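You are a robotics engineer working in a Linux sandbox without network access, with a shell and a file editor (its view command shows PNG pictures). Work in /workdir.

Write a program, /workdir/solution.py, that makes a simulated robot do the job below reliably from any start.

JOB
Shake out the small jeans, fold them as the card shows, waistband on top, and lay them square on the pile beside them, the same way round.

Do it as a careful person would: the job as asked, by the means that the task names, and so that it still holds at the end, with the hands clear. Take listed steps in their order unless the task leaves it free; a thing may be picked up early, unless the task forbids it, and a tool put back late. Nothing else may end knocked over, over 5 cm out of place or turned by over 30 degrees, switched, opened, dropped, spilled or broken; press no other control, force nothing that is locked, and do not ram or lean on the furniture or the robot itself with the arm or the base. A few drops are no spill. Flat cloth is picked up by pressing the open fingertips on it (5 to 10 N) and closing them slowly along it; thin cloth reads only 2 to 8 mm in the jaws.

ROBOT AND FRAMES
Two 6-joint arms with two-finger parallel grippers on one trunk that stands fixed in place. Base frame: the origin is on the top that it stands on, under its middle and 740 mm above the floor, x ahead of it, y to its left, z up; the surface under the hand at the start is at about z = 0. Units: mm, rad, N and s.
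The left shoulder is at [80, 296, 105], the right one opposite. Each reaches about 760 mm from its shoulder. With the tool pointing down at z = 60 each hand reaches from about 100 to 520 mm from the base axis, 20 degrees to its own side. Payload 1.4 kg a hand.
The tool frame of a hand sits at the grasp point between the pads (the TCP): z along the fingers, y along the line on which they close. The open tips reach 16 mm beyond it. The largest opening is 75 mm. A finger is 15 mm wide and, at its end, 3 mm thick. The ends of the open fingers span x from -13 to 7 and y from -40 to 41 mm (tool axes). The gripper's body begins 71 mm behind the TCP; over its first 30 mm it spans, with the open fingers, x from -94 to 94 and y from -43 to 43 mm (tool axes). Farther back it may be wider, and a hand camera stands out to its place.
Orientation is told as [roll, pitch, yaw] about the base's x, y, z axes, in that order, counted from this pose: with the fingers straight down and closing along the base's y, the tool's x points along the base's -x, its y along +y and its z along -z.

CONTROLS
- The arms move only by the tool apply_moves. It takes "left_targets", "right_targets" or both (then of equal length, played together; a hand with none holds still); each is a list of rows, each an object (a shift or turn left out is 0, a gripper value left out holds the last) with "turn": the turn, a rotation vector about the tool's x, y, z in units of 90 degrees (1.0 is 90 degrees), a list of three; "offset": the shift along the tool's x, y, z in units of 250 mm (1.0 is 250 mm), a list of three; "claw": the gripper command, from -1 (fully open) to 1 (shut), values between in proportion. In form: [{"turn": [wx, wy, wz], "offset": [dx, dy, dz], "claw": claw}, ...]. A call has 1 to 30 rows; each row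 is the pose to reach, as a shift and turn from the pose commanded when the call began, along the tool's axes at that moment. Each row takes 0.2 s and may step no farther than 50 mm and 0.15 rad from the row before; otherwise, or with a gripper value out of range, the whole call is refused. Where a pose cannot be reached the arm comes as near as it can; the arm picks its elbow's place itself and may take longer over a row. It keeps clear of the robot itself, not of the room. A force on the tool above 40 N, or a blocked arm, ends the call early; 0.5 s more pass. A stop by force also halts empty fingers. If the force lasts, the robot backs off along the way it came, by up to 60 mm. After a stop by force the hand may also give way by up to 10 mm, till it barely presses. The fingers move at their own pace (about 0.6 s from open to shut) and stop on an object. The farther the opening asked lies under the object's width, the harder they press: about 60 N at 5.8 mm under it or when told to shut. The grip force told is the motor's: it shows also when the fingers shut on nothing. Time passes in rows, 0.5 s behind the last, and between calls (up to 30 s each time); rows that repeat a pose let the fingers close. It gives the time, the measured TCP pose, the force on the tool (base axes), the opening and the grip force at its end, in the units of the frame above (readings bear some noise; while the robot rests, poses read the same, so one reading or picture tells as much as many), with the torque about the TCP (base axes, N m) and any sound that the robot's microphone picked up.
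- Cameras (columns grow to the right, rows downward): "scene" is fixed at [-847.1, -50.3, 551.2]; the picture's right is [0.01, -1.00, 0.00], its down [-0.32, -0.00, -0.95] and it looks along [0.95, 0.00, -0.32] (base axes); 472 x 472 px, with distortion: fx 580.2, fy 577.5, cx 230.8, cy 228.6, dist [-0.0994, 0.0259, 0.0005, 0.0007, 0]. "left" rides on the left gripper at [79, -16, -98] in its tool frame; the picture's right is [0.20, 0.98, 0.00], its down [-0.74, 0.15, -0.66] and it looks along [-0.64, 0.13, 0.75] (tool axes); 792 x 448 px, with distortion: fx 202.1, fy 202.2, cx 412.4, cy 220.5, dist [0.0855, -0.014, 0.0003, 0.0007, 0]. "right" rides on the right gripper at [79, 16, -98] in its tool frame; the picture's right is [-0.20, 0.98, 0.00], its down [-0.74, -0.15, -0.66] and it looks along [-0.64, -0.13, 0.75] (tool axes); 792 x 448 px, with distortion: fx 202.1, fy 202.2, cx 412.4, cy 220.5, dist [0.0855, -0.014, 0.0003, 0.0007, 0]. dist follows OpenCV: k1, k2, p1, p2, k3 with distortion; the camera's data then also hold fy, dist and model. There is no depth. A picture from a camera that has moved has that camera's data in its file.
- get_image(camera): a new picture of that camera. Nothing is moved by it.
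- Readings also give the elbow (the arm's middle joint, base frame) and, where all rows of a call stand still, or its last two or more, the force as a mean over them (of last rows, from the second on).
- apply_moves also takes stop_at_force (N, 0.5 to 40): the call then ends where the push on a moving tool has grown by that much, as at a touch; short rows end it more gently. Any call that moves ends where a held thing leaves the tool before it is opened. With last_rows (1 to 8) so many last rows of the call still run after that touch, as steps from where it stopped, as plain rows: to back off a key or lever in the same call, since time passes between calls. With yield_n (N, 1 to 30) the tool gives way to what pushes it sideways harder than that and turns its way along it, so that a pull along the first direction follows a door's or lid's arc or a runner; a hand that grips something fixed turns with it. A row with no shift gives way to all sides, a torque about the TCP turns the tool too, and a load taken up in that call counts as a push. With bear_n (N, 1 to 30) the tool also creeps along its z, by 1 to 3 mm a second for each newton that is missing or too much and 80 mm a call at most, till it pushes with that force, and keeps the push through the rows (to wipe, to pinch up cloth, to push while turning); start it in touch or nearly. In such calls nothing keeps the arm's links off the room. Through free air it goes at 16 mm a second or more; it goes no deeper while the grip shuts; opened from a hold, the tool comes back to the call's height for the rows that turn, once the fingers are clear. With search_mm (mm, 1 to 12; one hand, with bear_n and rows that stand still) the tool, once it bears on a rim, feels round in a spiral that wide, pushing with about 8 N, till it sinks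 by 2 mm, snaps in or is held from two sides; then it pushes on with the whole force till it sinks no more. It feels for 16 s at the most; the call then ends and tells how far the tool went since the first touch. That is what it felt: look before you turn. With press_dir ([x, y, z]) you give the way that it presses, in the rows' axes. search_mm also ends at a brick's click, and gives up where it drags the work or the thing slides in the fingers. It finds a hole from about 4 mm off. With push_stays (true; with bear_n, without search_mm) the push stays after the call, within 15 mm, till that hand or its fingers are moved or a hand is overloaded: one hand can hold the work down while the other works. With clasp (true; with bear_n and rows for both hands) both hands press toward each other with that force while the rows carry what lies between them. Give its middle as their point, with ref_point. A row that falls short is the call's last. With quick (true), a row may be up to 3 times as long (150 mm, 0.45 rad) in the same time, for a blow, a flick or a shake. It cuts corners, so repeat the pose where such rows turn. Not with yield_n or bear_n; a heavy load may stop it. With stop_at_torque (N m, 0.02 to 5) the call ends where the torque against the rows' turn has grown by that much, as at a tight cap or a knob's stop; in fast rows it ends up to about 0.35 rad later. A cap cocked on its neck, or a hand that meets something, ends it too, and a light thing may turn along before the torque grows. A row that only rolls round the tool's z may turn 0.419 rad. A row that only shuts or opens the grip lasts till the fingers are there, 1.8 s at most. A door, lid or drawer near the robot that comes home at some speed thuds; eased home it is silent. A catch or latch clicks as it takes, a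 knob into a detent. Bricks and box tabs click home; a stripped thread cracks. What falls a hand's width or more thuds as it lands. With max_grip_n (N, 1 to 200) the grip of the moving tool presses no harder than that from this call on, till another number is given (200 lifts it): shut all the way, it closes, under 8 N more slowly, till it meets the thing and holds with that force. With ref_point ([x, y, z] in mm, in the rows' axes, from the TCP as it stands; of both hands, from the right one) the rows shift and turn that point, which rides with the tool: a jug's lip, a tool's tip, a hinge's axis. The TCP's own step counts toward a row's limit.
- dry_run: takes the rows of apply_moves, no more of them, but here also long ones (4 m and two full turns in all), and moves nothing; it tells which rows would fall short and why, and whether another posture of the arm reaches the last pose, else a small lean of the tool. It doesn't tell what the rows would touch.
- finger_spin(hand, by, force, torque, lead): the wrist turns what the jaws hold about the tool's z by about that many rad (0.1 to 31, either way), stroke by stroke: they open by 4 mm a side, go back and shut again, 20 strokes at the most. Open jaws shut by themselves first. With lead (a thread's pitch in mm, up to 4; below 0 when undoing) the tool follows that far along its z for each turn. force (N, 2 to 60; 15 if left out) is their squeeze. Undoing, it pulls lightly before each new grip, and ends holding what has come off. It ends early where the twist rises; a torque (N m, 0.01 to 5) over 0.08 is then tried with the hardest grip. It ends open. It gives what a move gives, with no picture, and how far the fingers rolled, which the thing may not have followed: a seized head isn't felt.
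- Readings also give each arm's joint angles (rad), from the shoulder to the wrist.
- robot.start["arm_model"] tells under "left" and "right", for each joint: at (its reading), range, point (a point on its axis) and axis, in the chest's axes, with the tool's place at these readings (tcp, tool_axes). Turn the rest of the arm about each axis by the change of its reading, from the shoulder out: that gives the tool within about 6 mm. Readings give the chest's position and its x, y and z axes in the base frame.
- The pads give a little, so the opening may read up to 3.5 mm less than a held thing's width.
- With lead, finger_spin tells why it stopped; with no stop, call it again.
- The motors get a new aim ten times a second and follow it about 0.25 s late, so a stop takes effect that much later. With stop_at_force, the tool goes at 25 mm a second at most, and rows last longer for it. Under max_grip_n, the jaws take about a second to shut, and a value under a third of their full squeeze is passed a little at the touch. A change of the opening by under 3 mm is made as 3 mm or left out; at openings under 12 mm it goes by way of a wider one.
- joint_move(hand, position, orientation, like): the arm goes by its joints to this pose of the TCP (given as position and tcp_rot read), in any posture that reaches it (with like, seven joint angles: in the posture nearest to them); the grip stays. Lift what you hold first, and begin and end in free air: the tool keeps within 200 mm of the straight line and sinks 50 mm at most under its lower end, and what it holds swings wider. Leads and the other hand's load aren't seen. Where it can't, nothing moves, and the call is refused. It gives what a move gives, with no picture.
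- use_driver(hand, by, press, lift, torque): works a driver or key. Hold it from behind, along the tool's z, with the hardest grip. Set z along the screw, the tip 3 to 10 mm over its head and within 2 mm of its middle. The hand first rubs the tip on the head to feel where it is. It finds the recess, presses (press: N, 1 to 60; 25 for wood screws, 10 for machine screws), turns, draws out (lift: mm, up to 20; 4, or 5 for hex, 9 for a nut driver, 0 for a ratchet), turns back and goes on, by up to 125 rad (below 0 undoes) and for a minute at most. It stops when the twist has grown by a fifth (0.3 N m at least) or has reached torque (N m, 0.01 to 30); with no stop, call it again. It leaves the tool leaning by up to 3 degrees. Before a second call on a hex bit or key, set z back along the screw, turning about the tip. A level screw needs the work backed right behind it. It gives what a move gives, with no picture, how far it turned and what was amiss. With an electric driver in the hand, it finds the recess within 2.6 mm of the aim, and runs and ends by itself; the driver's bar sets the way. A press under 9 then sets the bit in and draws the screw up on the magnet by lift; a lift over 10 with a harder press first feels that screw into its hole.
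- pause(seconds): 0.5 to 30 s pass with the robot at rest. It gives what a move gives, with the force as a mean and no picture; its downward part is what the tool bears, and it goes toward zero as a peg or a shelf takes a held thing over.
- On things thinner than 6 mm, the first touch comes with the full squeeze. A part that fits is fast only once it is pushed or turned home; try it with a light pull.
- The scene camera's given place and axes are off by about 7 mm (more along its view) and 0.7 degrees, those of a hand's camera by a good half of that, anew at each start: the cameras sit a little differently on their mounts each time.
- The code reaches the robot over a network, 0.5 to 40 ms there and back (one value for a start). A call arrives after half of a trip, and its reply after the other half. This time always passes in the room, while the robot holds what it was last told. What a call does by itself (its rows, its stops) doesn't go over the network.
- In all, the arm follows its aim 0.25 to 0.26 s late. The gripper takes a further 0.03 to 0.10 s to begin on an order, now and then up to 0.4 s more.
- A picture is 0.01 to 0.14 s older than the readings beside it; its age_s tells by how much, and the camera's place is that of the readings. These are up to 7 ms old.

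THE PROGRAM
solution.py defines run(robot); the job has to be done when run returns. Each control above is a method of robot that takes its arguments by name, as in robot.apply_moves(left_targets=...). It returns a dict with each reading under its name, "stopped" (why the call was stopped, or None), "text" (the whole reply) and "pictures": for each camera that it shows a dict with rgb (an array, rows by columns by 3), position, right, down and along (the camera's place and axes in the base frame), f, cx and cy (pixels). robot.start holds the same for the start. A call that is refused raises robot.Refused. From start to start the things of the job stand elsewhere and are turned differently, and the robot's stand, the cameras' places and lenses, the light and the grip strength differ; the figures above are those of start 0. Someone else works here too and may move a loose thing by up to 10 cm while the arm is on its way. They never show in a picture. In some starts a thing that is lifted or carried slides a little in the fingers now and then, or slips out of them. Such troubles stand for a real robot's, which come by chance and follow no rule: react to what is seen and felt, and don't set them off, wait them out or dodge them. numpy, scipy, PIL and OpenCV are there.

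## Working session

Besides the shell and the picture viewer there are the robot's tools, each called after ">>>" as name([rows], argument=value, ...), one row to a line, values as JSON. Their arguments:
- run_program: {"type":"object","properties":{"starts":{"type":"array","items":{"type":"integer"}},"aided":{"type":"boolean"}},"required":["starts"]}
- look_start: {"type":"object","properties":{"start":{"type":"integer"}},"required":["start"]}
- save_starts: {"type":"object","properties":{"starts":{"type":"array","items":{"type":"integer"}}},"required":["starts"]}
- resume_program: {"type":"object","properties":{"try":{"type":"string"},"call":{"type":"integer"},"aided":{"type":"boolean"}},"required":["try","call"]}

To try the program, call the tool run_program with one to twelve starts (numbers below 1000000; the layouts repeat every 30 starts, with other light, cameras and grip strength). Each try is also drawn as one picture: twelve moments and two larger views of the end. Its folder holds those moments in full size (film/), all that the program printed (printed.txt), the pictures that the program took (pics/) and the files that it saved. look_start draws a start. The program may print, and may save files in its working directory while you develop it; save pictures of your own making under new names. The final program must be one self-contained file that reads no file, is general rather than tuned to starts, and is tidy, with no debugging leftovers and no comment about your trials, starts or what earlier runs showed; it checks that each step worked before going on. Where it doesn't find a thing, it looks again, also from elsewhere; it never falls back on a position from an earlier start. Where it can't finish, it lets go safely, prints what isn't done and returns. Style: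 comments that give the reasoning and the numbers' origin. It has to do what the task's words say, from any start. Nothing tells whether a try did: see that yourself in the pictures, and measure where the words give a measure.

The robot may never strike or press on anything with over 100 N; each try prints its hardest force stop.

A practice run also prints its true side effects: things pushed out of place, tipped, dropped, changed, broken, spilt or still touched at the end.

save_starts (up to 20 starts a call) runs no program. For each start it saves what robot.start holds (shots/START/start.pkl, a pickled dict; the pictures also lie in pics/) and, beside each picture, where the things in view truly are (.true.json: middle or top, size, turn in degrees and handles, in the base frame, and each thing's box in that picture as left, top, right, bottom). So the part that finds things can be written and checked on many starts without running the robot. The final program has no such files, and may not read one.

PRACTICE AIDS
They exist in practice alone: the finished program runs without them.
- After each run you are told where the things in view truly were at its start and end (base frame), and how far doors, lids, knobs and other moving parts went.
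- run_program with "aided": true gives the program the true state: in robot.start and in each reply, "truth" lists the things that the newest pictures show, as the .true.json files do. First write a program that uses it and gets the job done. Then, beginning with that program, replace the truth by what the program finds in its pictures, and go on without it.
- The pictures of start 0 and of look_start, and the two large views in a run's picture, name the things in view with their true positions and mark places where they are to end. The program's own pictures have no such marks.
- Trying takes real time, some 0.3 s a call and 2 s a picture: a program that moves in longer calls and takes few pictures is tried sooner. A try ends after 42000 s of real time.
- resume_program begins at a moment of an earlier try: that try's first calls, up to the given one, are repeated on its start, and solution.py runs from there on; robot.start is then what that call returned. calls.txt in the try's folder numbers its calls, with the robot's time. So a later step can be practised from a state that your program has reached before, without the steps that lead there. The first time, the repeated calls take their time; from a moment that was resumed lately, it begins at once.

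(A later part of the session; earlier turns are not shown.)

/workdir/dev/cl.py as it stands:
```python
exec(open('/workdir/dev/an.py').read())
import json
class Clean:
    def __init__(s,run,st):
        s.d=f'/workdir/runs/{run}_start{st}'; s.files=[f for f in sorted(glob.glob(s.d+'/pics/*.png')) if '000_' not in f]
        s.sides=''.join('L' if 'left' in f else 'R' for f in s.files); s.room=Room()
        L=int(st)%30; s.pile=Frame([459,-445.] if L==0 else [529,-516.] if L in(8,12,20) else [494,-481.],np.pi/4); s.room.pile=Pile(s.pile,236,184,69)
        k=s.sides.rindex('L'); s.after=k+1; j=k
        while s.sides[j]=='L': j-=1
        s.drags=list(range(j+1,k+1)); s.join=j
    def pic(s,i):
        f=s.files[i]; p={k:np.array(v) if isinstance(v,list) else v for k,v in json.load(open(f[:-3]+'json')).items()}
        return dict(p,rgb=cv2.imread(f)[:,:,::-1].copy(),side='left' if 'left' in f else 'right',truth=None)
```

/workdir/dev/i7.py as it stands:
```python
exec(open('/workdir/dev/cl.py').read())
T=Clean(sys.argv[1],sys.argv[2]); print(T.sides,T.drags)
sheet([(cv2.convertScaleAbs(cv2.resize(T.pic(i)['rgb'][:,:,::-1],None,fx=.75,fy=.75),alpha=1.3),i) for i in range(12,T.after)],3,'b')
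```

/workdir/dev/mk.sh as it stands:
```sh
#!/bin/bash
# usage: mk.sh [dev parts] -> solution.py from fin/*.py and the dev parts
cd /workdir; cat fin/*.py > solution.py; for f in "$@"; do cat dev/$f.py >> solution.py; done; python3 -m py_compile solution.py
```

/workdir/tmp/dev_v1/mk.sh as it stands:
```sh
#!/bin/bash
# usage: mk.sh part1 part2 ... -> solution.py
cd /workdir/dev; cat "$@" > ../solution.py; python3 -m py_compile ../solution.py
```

View /workdir/tmp/a.png

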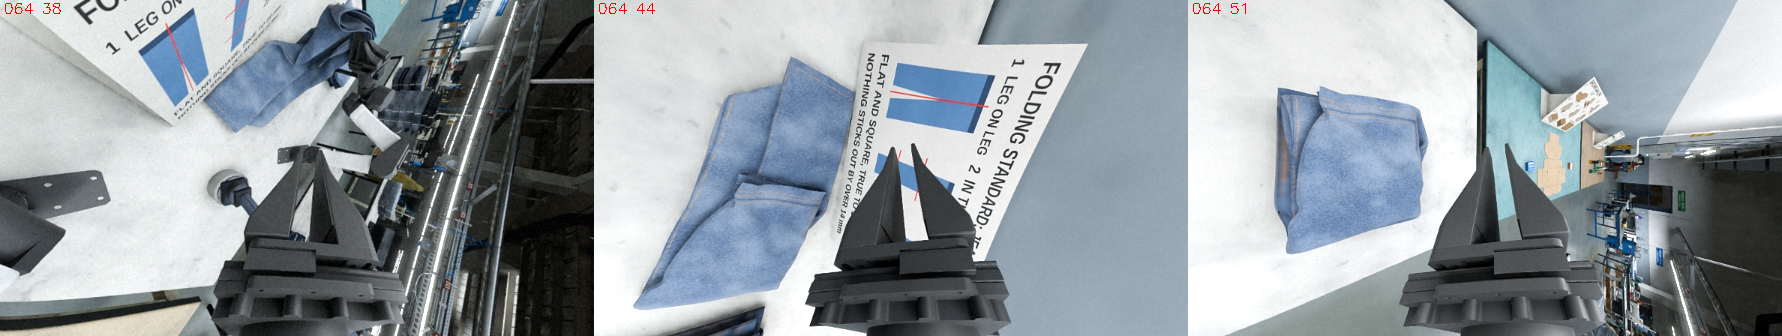

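View /workdir/runs/064_start3453/film.png

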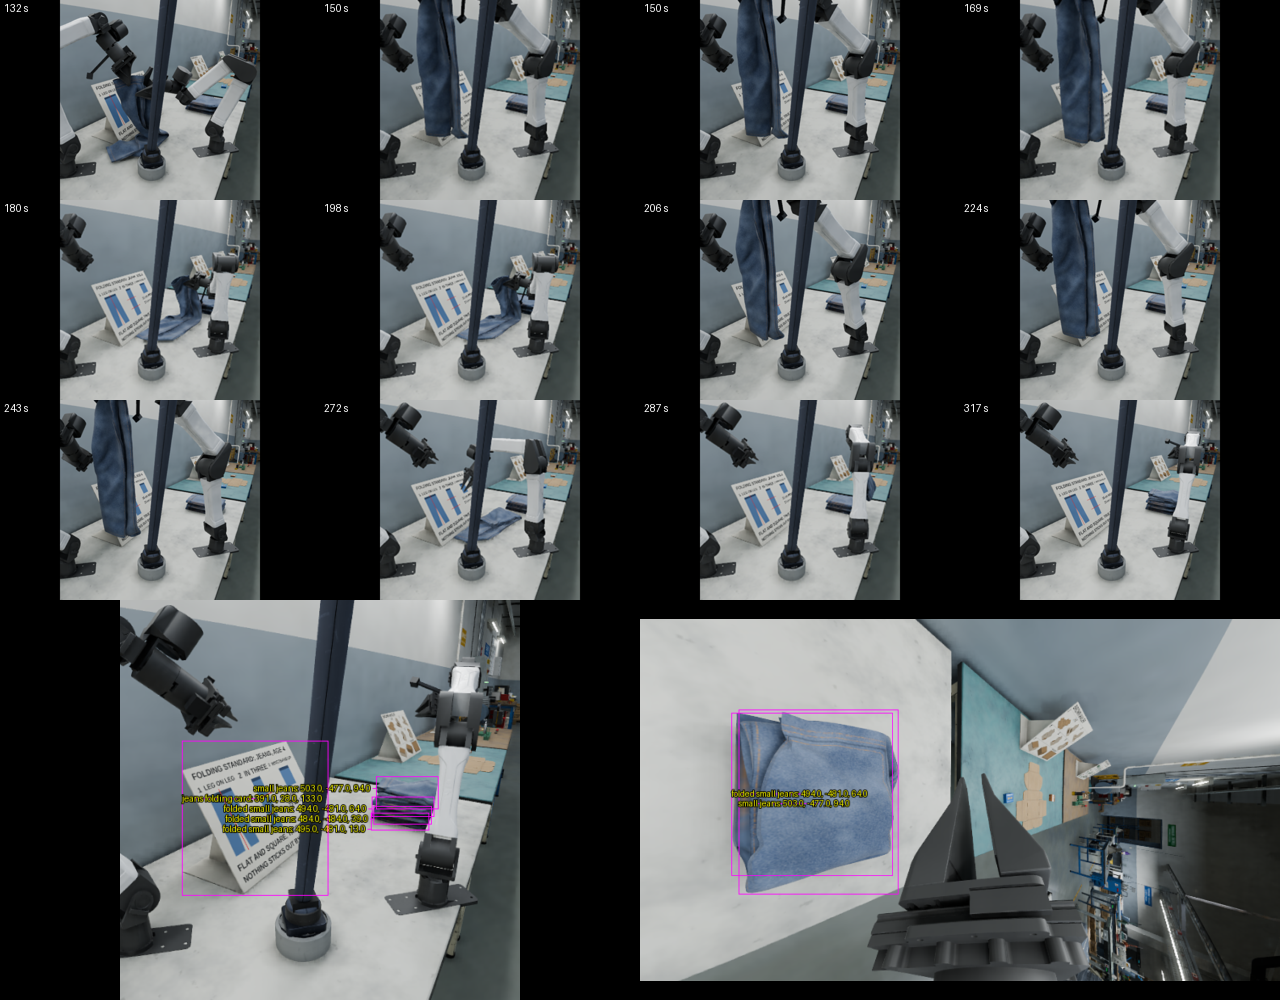

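```bash
cd /workdir; dev/mk.sh && cmp solution.py tmp/clean_057.py && echo same; grep -nE "open\(|pickle|truth|import |print\(" solution.py
```

```text
same
12:import re
13:from collections import namedtuple
15:import cv2
16:import numpy as np
17:from scipy import ndimage
18:from scipy.linalg import block_diag
19:from scipy.optimize import least_squares
20:from scipy.spatial.transform import Rotation
1423:            print("While letting go:", trouble)
1442:        print("Not done: the jeans are not %s; %s." % (", nor ".join(to_do), trouble))
```

>>> run_program(starts=[3732,3763,3794,3825,3856,3887])

```text
start 3732: the program ran to its end; ended at 303 s after 153 calls; force stops 0; side effects: none; picture: runs/065_start3732/film.png
truly, at the start (base frame, mm): small jeans middle [217.0, -128.0, 19.0], its own corners (two of the hem, then the upper outer ends) [[225.0, -419.0, 10.0], [312.0, -153.0, 5.0], [301.0, -158.0, 8.0], [207.0, -86.0, 2.0]], the middle of its top edge [290.0, -63.0, 3.0], 39% lying open; folded small jeans middle [529.0, -516.0, 64.0], turned -45.0 degrees; folded small jeans middle [520.0, -519.0, 39.0], turned -44.0 degrees; folded small jeans middle [531.0, -516.0, 13.0], turned -46.0 degrees; jeans folding card middle [578.0, -46.0, 133.0], turned -45.0 degrees
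truly, at the end (base frame, mm): small jeans middle [544.0, -517.0, 94.0], its own corners (two of the hem, then the upper outer ends) [[482.0, -518.0, 79.0], [499.0, -535.0, 84.0], [581.0, -406.0, 108.0], [564.0, -419.0, 92.0]], the middle of its top edge [655.0, -472.0, 104.0], 22% lying open; folded small jeans middle [529.0, -516.0, 64.0], turned -45.0 degrees; folded small jeans middle [520.0, -519.0, 39.0], turned -44.0 degrees; folded small jeans middle [531.0, -516.0, 13.0], turned -46.0 degrees

start 3763: the program ran to its end; ended at 222 s after 113 calls; force stops 0; side effects: none; picture: runs/065_start3763/film.png
truly, at the start (base frame, mm): small jeans middle [258.0, -160.0, 19.0], its own corners (two of the hem, then the upper outer ends) [[134.0, -423.0, 10.0], [331.0, -225.0, 5.0], [319.0, -225.0, 8.0], [268.0, -118.0, 2.0]], the middle of its top edge [352.0, -135.0, 3.0], 39% lying open; folded small jeans middle [494.0, -481.0, 64.0], turned -45.0 degrees; folded small jeans middle [484.0, -484.0, 39.0], turned -44.0 degrees; folded small jeans middle [495.0, -481.0, 13.0], turned -46.0 degrees; jeans folding card middle [489.0, -9.0, 133.0], turned -38.0 degrees
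truly, at the end (base frame, mm): small jeans middle [501.0, -480.0, 92.0], its own corners (two of the hem, then the upper outer ends) [[432.0, -508.0, 79.0], [435.0, -495.0, 83.0], [552.0, -376.0, 107.0], [540.0, -391.0, 99.0]], the middle of its top edge [630.0, -446.0, 93.0], 22% lying open; folded small jeans middle [494.0, -481.0, 64.0], turned -45.0 degrees; folded small jeans middle [484.0, -484.0, 39.0], turned -44.0 degrees; folded small jeans middle [495.0, -481.0, 13.0], turned -46.0 degrees; jeans folding card middle [489.0, -9.0, 133.0], turned -38.0 degrees

start 3794: the program ran to its end; ended at 401 s after 207 calls; force stops 0; side effects: none; picture: runs/065_start3794/film.png
truly, at the start (base frame, mm): small jeans middle [220.0, -109.0, 19.0], its own corners (two of the hem, then the upper outer ends) [[117.0, -382.0, 10.0], [299.0, -169.0, 5.0], [286.0, -169.0, 8.0], [226.0, -67.0, 2.0]], the middle of its top edge [311.0, -77.0, 3.0], 39% lying open; folded small jeans middle [494.0, -481.0, 64.0], turned -45.0 degrees; folded small jeans middle [484.0, -484.0, 39.0], turned -44.0 degrees; folded small jeans middle [495.0, -481.0, 13.0], turned -46.0 degrees; jeans folding card middle [475.0, -13.0, 133.0], turned -44.0 degrees
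truly, at the end (base frame, mm): small jeans middle [500.0, -454.0, 82.0], its own corners (two of the hem, then the upper outer ends) [[318.0, -388.0, 1.0], [433.0, -472.0, 79.0], [524.0, -326.0, 84.0], [581.0, -502.0, 96.0]], the middle of its top edge [550.0, -414.0, 103.0], 33% lying open; folded small jeans middle [494.0, -481.0, 64.0], turned -45.0 degrees; folded small jeans middle [484.0, -484.0, 39.0], turned -44.0 degrees; folded small jeans middle [495.0, -481.0, 13.0], turned -46.0 degrees; jeans folding card middle [475.0, -13.0, 133.0], turned -44.0 degrees
Not done: the jeans are not laid square on the pile; the jeans don't lie like the others.

start 3825: the program ran to its end; ended at 223 s after 111 calls; force stops 0; side effects: none; picture: runs/065_start3825/film.png
truly, at the start (base frame, mm): small jeans middle [214.0, -73.0, 19.0], its own corners (two of the hem, then the upper outer ends) [[195.0, -364.0, 10.0], [306.0, -107.0, 5.0], [295.0, -111.0, 8.0], [208.0, -31.0, 2.0]], the middle of its top edge [292.0, -16.0, 3.0], 39% lying open; folded small jeans middle [494.0, -481.0, 64.0], turned -45.0 degrees; folded small jeans middle [484.0, -484.0, 39.0], turned -44.0 degrees; folded small jeans middle [495.0, -481.0, 13.0], turned -46.0 degrees; jeans folding card middle [425.0, 17.0, 133.0], turned -55.0 degrees
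truly, at the end (base frame, mm): small jeans middle [492.0, -483.0, 92.0], its own corners (two of the hem, then the upper outer ends) [[429.0, -511.0, 79.0], [408.0, -510.0, 80.0], [550.0, -381.0, 110.0], [537.0, -390.0, 99.0]], the middle of its top edge [626.0, -449.0, 90.0], 22% lying open; folded small jeans middle [494.0, -481.0, 64.0], turned -45.0 degrees; folded small jeans middle [484.0, -484.0, 39.0], turned -44.0 degrees; folded small jeans middle [495.0, -481.0, 13.0], turned -46.0 degrees; jeans folding card middle [436.0, 26.0, 133.0], turned -54.0 degrees

start 3856: the program ran to its end; ended at 224 s after 112 calls; force stops 0; side effects: none; picture: runs/065_start3856/film.png
truly, at the start (base frame, mm): small jeans middle [243.0, -119.0, 19.0], its own corners (two of the hem, then the upper outer ends) [[185.0, -404.0, 10.0], [330.0, -165.0, 5.0], [318.0, -167.0, 8.0], [243.0, -76.0, 2.0]], the middle of its top edge [329.0, -72.0, 3.0], 40% lying open; folded small jeans middle [494.0, -481.0, 64.0], turned -45.0 degrees; folded small jeans middle [484.0, -484.0, 39.0], turned -44.0 degrees; folded small jeans middle [495.0, -481.0, 13.0], turned -46.0 degrees; jeans folding card middle [549.0, -51.0, 133.0], turned -50.0 degrees
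truly, at the end (base frame, mm): small jeans middle [500.0, -479.0, 93.0], its own corners (two of the hem, then the upper outer ends) [[424.0, -495.0, 79.0], [425.0, -483.0, 83.0], [551.0, -382.0, 110.0], [527.0, -388.0, 101.0]], the middle of its top edge [626.0, -458.0, 92.0], 21% lying open; folded small jeans middle [494.0, -481.0, 64.0], turned -45.0 degrees; folded small jeans middle [484.0, -484.0, 39.0], turned -44.0 degrees; folded small jeans middle [495.0, -481.0, 13.0], turned -46.0 degrees

start 3887: the program ran to its end; ended at 241 s after 120 calls; force stops 0; side effects: none; picture: runs/065_start3887/film.png
truly, at the start (base frame, mm): small jeans middle [213.0, -70.0, 19.0], its own corners (two of the hem, then the upper outer ends) [[182.0, -359.0, 10.0], [305.0, -108.0, 5.0], [293.0, -111.0, 8.0], [209.0, -27.0, 2.0]], the middle of its top edge [294.0, -16.0, 3.0], 39% lying open; folded small jeans middle [494.0, -481.0, 64.0], turned -45.0 degrees; folded small jeans middle [484.0, -484.0, 39.0], turned -44.0 degrees; folded small jeans middle [495.0, -481.0, 13.0], turned -46.0 degrees; jeans folding card middle [514.0, -49.0, 133.0], turned -52.0 degrees
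truly, at the end (base frame, mm): small jeans middle [497.0, -474.0, 91.0], its own corners (two of the hem, then the upper outer ends) [[428.0, -487.0, 78.0], [417.0, -487.0, 81.0], [552.0, -373.0, 108.0], [540.0, -376.0, 101.0]], the middle of its top edge [628.0, -443.0, 86.0], 22% lying open; folded small jeans middle [494.0, -481.0, 64.0], turned -45.0 degrees; folded small jeans middle [484.0, -484.0, 39.0], turned -44.0 degrees; folded small jeans middle [495.0, -481.0, 13.0], turned -46.0 degrees; jeans folding card middle [514.0, -49.0, 133.0], turned -52.0 degrees
```

```bash
cd /workdir; cmp solution.py tmp/clean_057.py && echo same; python3 dev/h3.py 065
```

```text
same
3732 pile [-7, -1, -1, 242, 190] packet x [-116, 130] y [-91, 99] box [246, 193] turn [3]
3763 pile [-3, -3, 0, 240, 188] packet x [-118, 124] y [-90, 90] box [240, 185] turn [3]
3794 pile [-3, 0, 0, 240, 186] packet x [-116, 150] y [-119, 143] box [275, 262] turn [-5]
3825 pile [-3, -3, 0, 240, 188] packet x [-118, 120] y [-86, 88] box [236, 179] turn [4]
3856 pile [-2, -2, 0, 238, 186] packet x [-113, 117] y [-77, 89] box [230, 170] turn [-1]
3887 pile [-5, -1, -2, 241, 188] packet x [-115, 127] y [-80, 90] box [240, 174] turn [2]
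```

View /workdir/tmp/a.png

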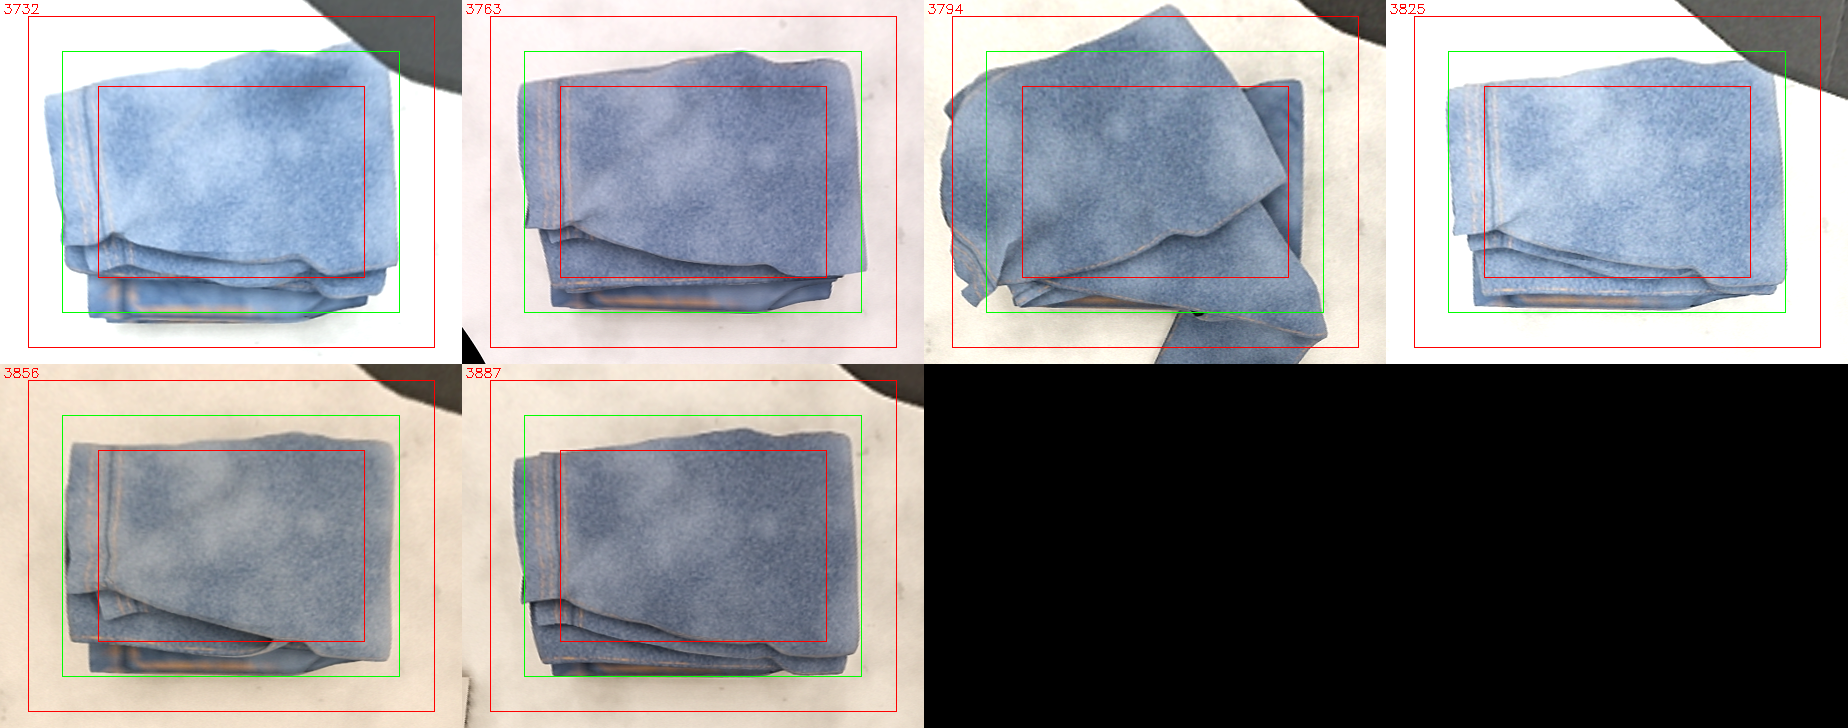

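```bash
cd /workdir && python3 dev/i7.py 065 3794; cat dev/cl.py; awk '{printf "%s %s %s | ",$1,$2,substr($4,1,3)}' runs/065_start3794/calls.txt
```

```text
RRRRLLLLRRRRLRRRRRLRRRRRRLLLLRRRRRRLLRRRR [35, 36]
exec(open('/workdir/dev/an.py').read())
import json
class Clean:
    def __init__(s,run,st):
        s.d=f'/workdir/runs/{run}_start{st}'; s.files=[f for f in sorted(glob.glob(s.d+'/pics/*.png')) if '000_' not in f]
        s.sides=''.join('L' if 'left' in f else 'R' for f in s.files); s.room=Room()
        L=int(st)%30; s.pile=Frame([459,-445.] if L==0 else [529,-516.] if L in(8,12,20) else [494,-481.],np.pi/4); s.room.pile=Pile(s.pile,236,184,69)
        k=s.sides.rindex('L'); s.after=k+1; j=k
        while s.sides[j]=='L': j-=1
        s.drags=list(range(j+1,k+1)); s.join=j
    def pic(s,i):
        f=s.files[i]; p={k:np.array(v) if isinstance(v,list) else v for k,v in json.load(open(f[:-3]+'json')).items()}
        return dict(p,rgb=cv2.imread(f)[:,:,::-1].copy(),side='left' if 'left' in f else 'right',truth=None)
1 2.1 app | 2 6.1 app | 3 6.1 get | 4 8.0 app | 5 8.0 get | 6 11.1 app | 7 11.1 get | 8 13.7 app | 9 13.7 get | 10 17.5 app | 11 20.2 app | 12 20.2 get | 13 21.5 app | 14 21.5 get | 15 24.5 app | 16 24.5 get | 17 28.6 app | 18 28.6 get | 19 36.8 app | 20 39.6 app | 21 39.6 get | 22 43.8 app | 23 43.8 get | 24 45.0 app | 25 45.9 app | 26 47.0 app | 27 49.8 app | 28 54.1 app | 29 55.6 app | 30 59.5 app | 31 59.5 get | 32 63.0 app | 33 63.0 get | 34 64.2 app | 35 65.1 app | 36 66.2 app | 37 68.1 app | 38 71.8 app | 39 74.4 app | 40 79.2 app | 41 82.1 app | 42 82.1 get | 43 83.9 app | 44 83.9 get | 45 85.7 app | 46 85.7 get | 47 86.8 app | 48 86.8 get | 49 88.9 app | 50 89.8 app | 51 90.9 app | 52 90.9 get | 53 93.0 app | 54 94.1 app | 55 94.1 get | 56 96.2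 app | 57 98.1 app | 58 99.1 app | 59 101.2 app | 60 106.8 app | 61 108.6 app | 62 111.3 app | 63 113.8 app | 64 118.4 app | 65 121.3 app | 66 123.3 app | 67 123.3 get | 68 124.8 app | 69 124.8 get | 70 126.3 app | 71 126.3 get | 72 127.2 app | 73 127.2 get | 74 129.1 app | 75 130.0 app | 76 130.9 app | 77 132.0 app | 78 132.0 get | 79 133.8 app | 80 134.7 app | 81 135.8 app | 82 135.8 get | 83 137.7 app | 84 138.6 app | 85 139.7 app | 86 139.7 get | 87 141.7 app | 88 143.6 app | 89 145.1 app | 90 147.0 app | 91 152.7 app | 92 154.4 app | 93 158.6 app | 94 159.5 app | 95 160.4 app | 96 164.3 app | 97 165.8 app | 98 166.9 app | 99 168.3 app | 100 171.2 app | 101 173.9 app | 102 177.8 app | 103 180.3 app | 104 184.9 app | 105 187.8 app | 106 189.8 app | 107 189.8 get | 108 194.7 app | 109 197.3 app | 110 202.0 app | 111 204.9 app | 112 204.9 get | 113 209.8 app | 114 212.4 app | 115 217.1 app | 116 220.0 app | 117 220.0 get | 118 224.9 app | 119 227.5 app | 120 232.1 app | 121 235.0 app | 122 235.1 get | 123 237.0 app | 124 237.0 get | 125 239.0 app | 126 239.0 get | 127 239.9 app | 128 239.9 get | 129 242.6 app | 130 243.7 app | 131 243.7 get | 132 245.7 app | 133 246.6 app | 134 247.7 app | 135 247.7 get | 136 249.7 app | 137 250.6 app | 138 251.7 app | 139 251.7 get | 140 253.7 app | 141 255.6 app | 142 256.5 app | 143 258.4 app | 144 264.8 app | 145 265.7 app | 146 269.5 app | 147 270.4 app | 148 271.4 app | 149 275.2 app | 150 276.7 app | 151 278.4 app | 152 280.2 app | 153 282.5 app | 154 283.6 app | 155 285.7 app | 156 287.3 app | 157 292.8 app | 158 294.8 app | 159 296.3 app | 160 299.0 app | 161 301.9 app | 162 304.5 app | 163 306.0 app | 164 310.7 app | 165 312.6 app | 166 312.6 get | 167 314.6 app | 168 319.2 app | 169 321.8 app | 170 323.3 app | 171 327.8 app |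 172 329.8 app | 173 329.8 get | 174 333.4 app | 175 335.4 app | 176 337.1 app | 177 338.8 app | 178 343.4 app | 179 345.5 app | 180 345.5 get | 181 348.6 app | 182 348.6 get | 183 353.2 app | 184 353.2 get | 185 354.4 app | 186 355.3 app | 187 356.4 app | 188 359.1 app | 189 363.4 app | 190 364.3 app | 191 368.1 app | 192 369.6 app | 193 371.3 app | 194 374.8 app | 195 377.3 app | 196 380.0 app | 197 382.7 app | 198 385.8 app | 199 388.5 app | 200 391.0 app | 201 393.8 app | 202 393.8 get | 203 394.8 app | 204 396.7 app | 205 397.6 app | 206 399.1 app | 207 401.0 app | 
```

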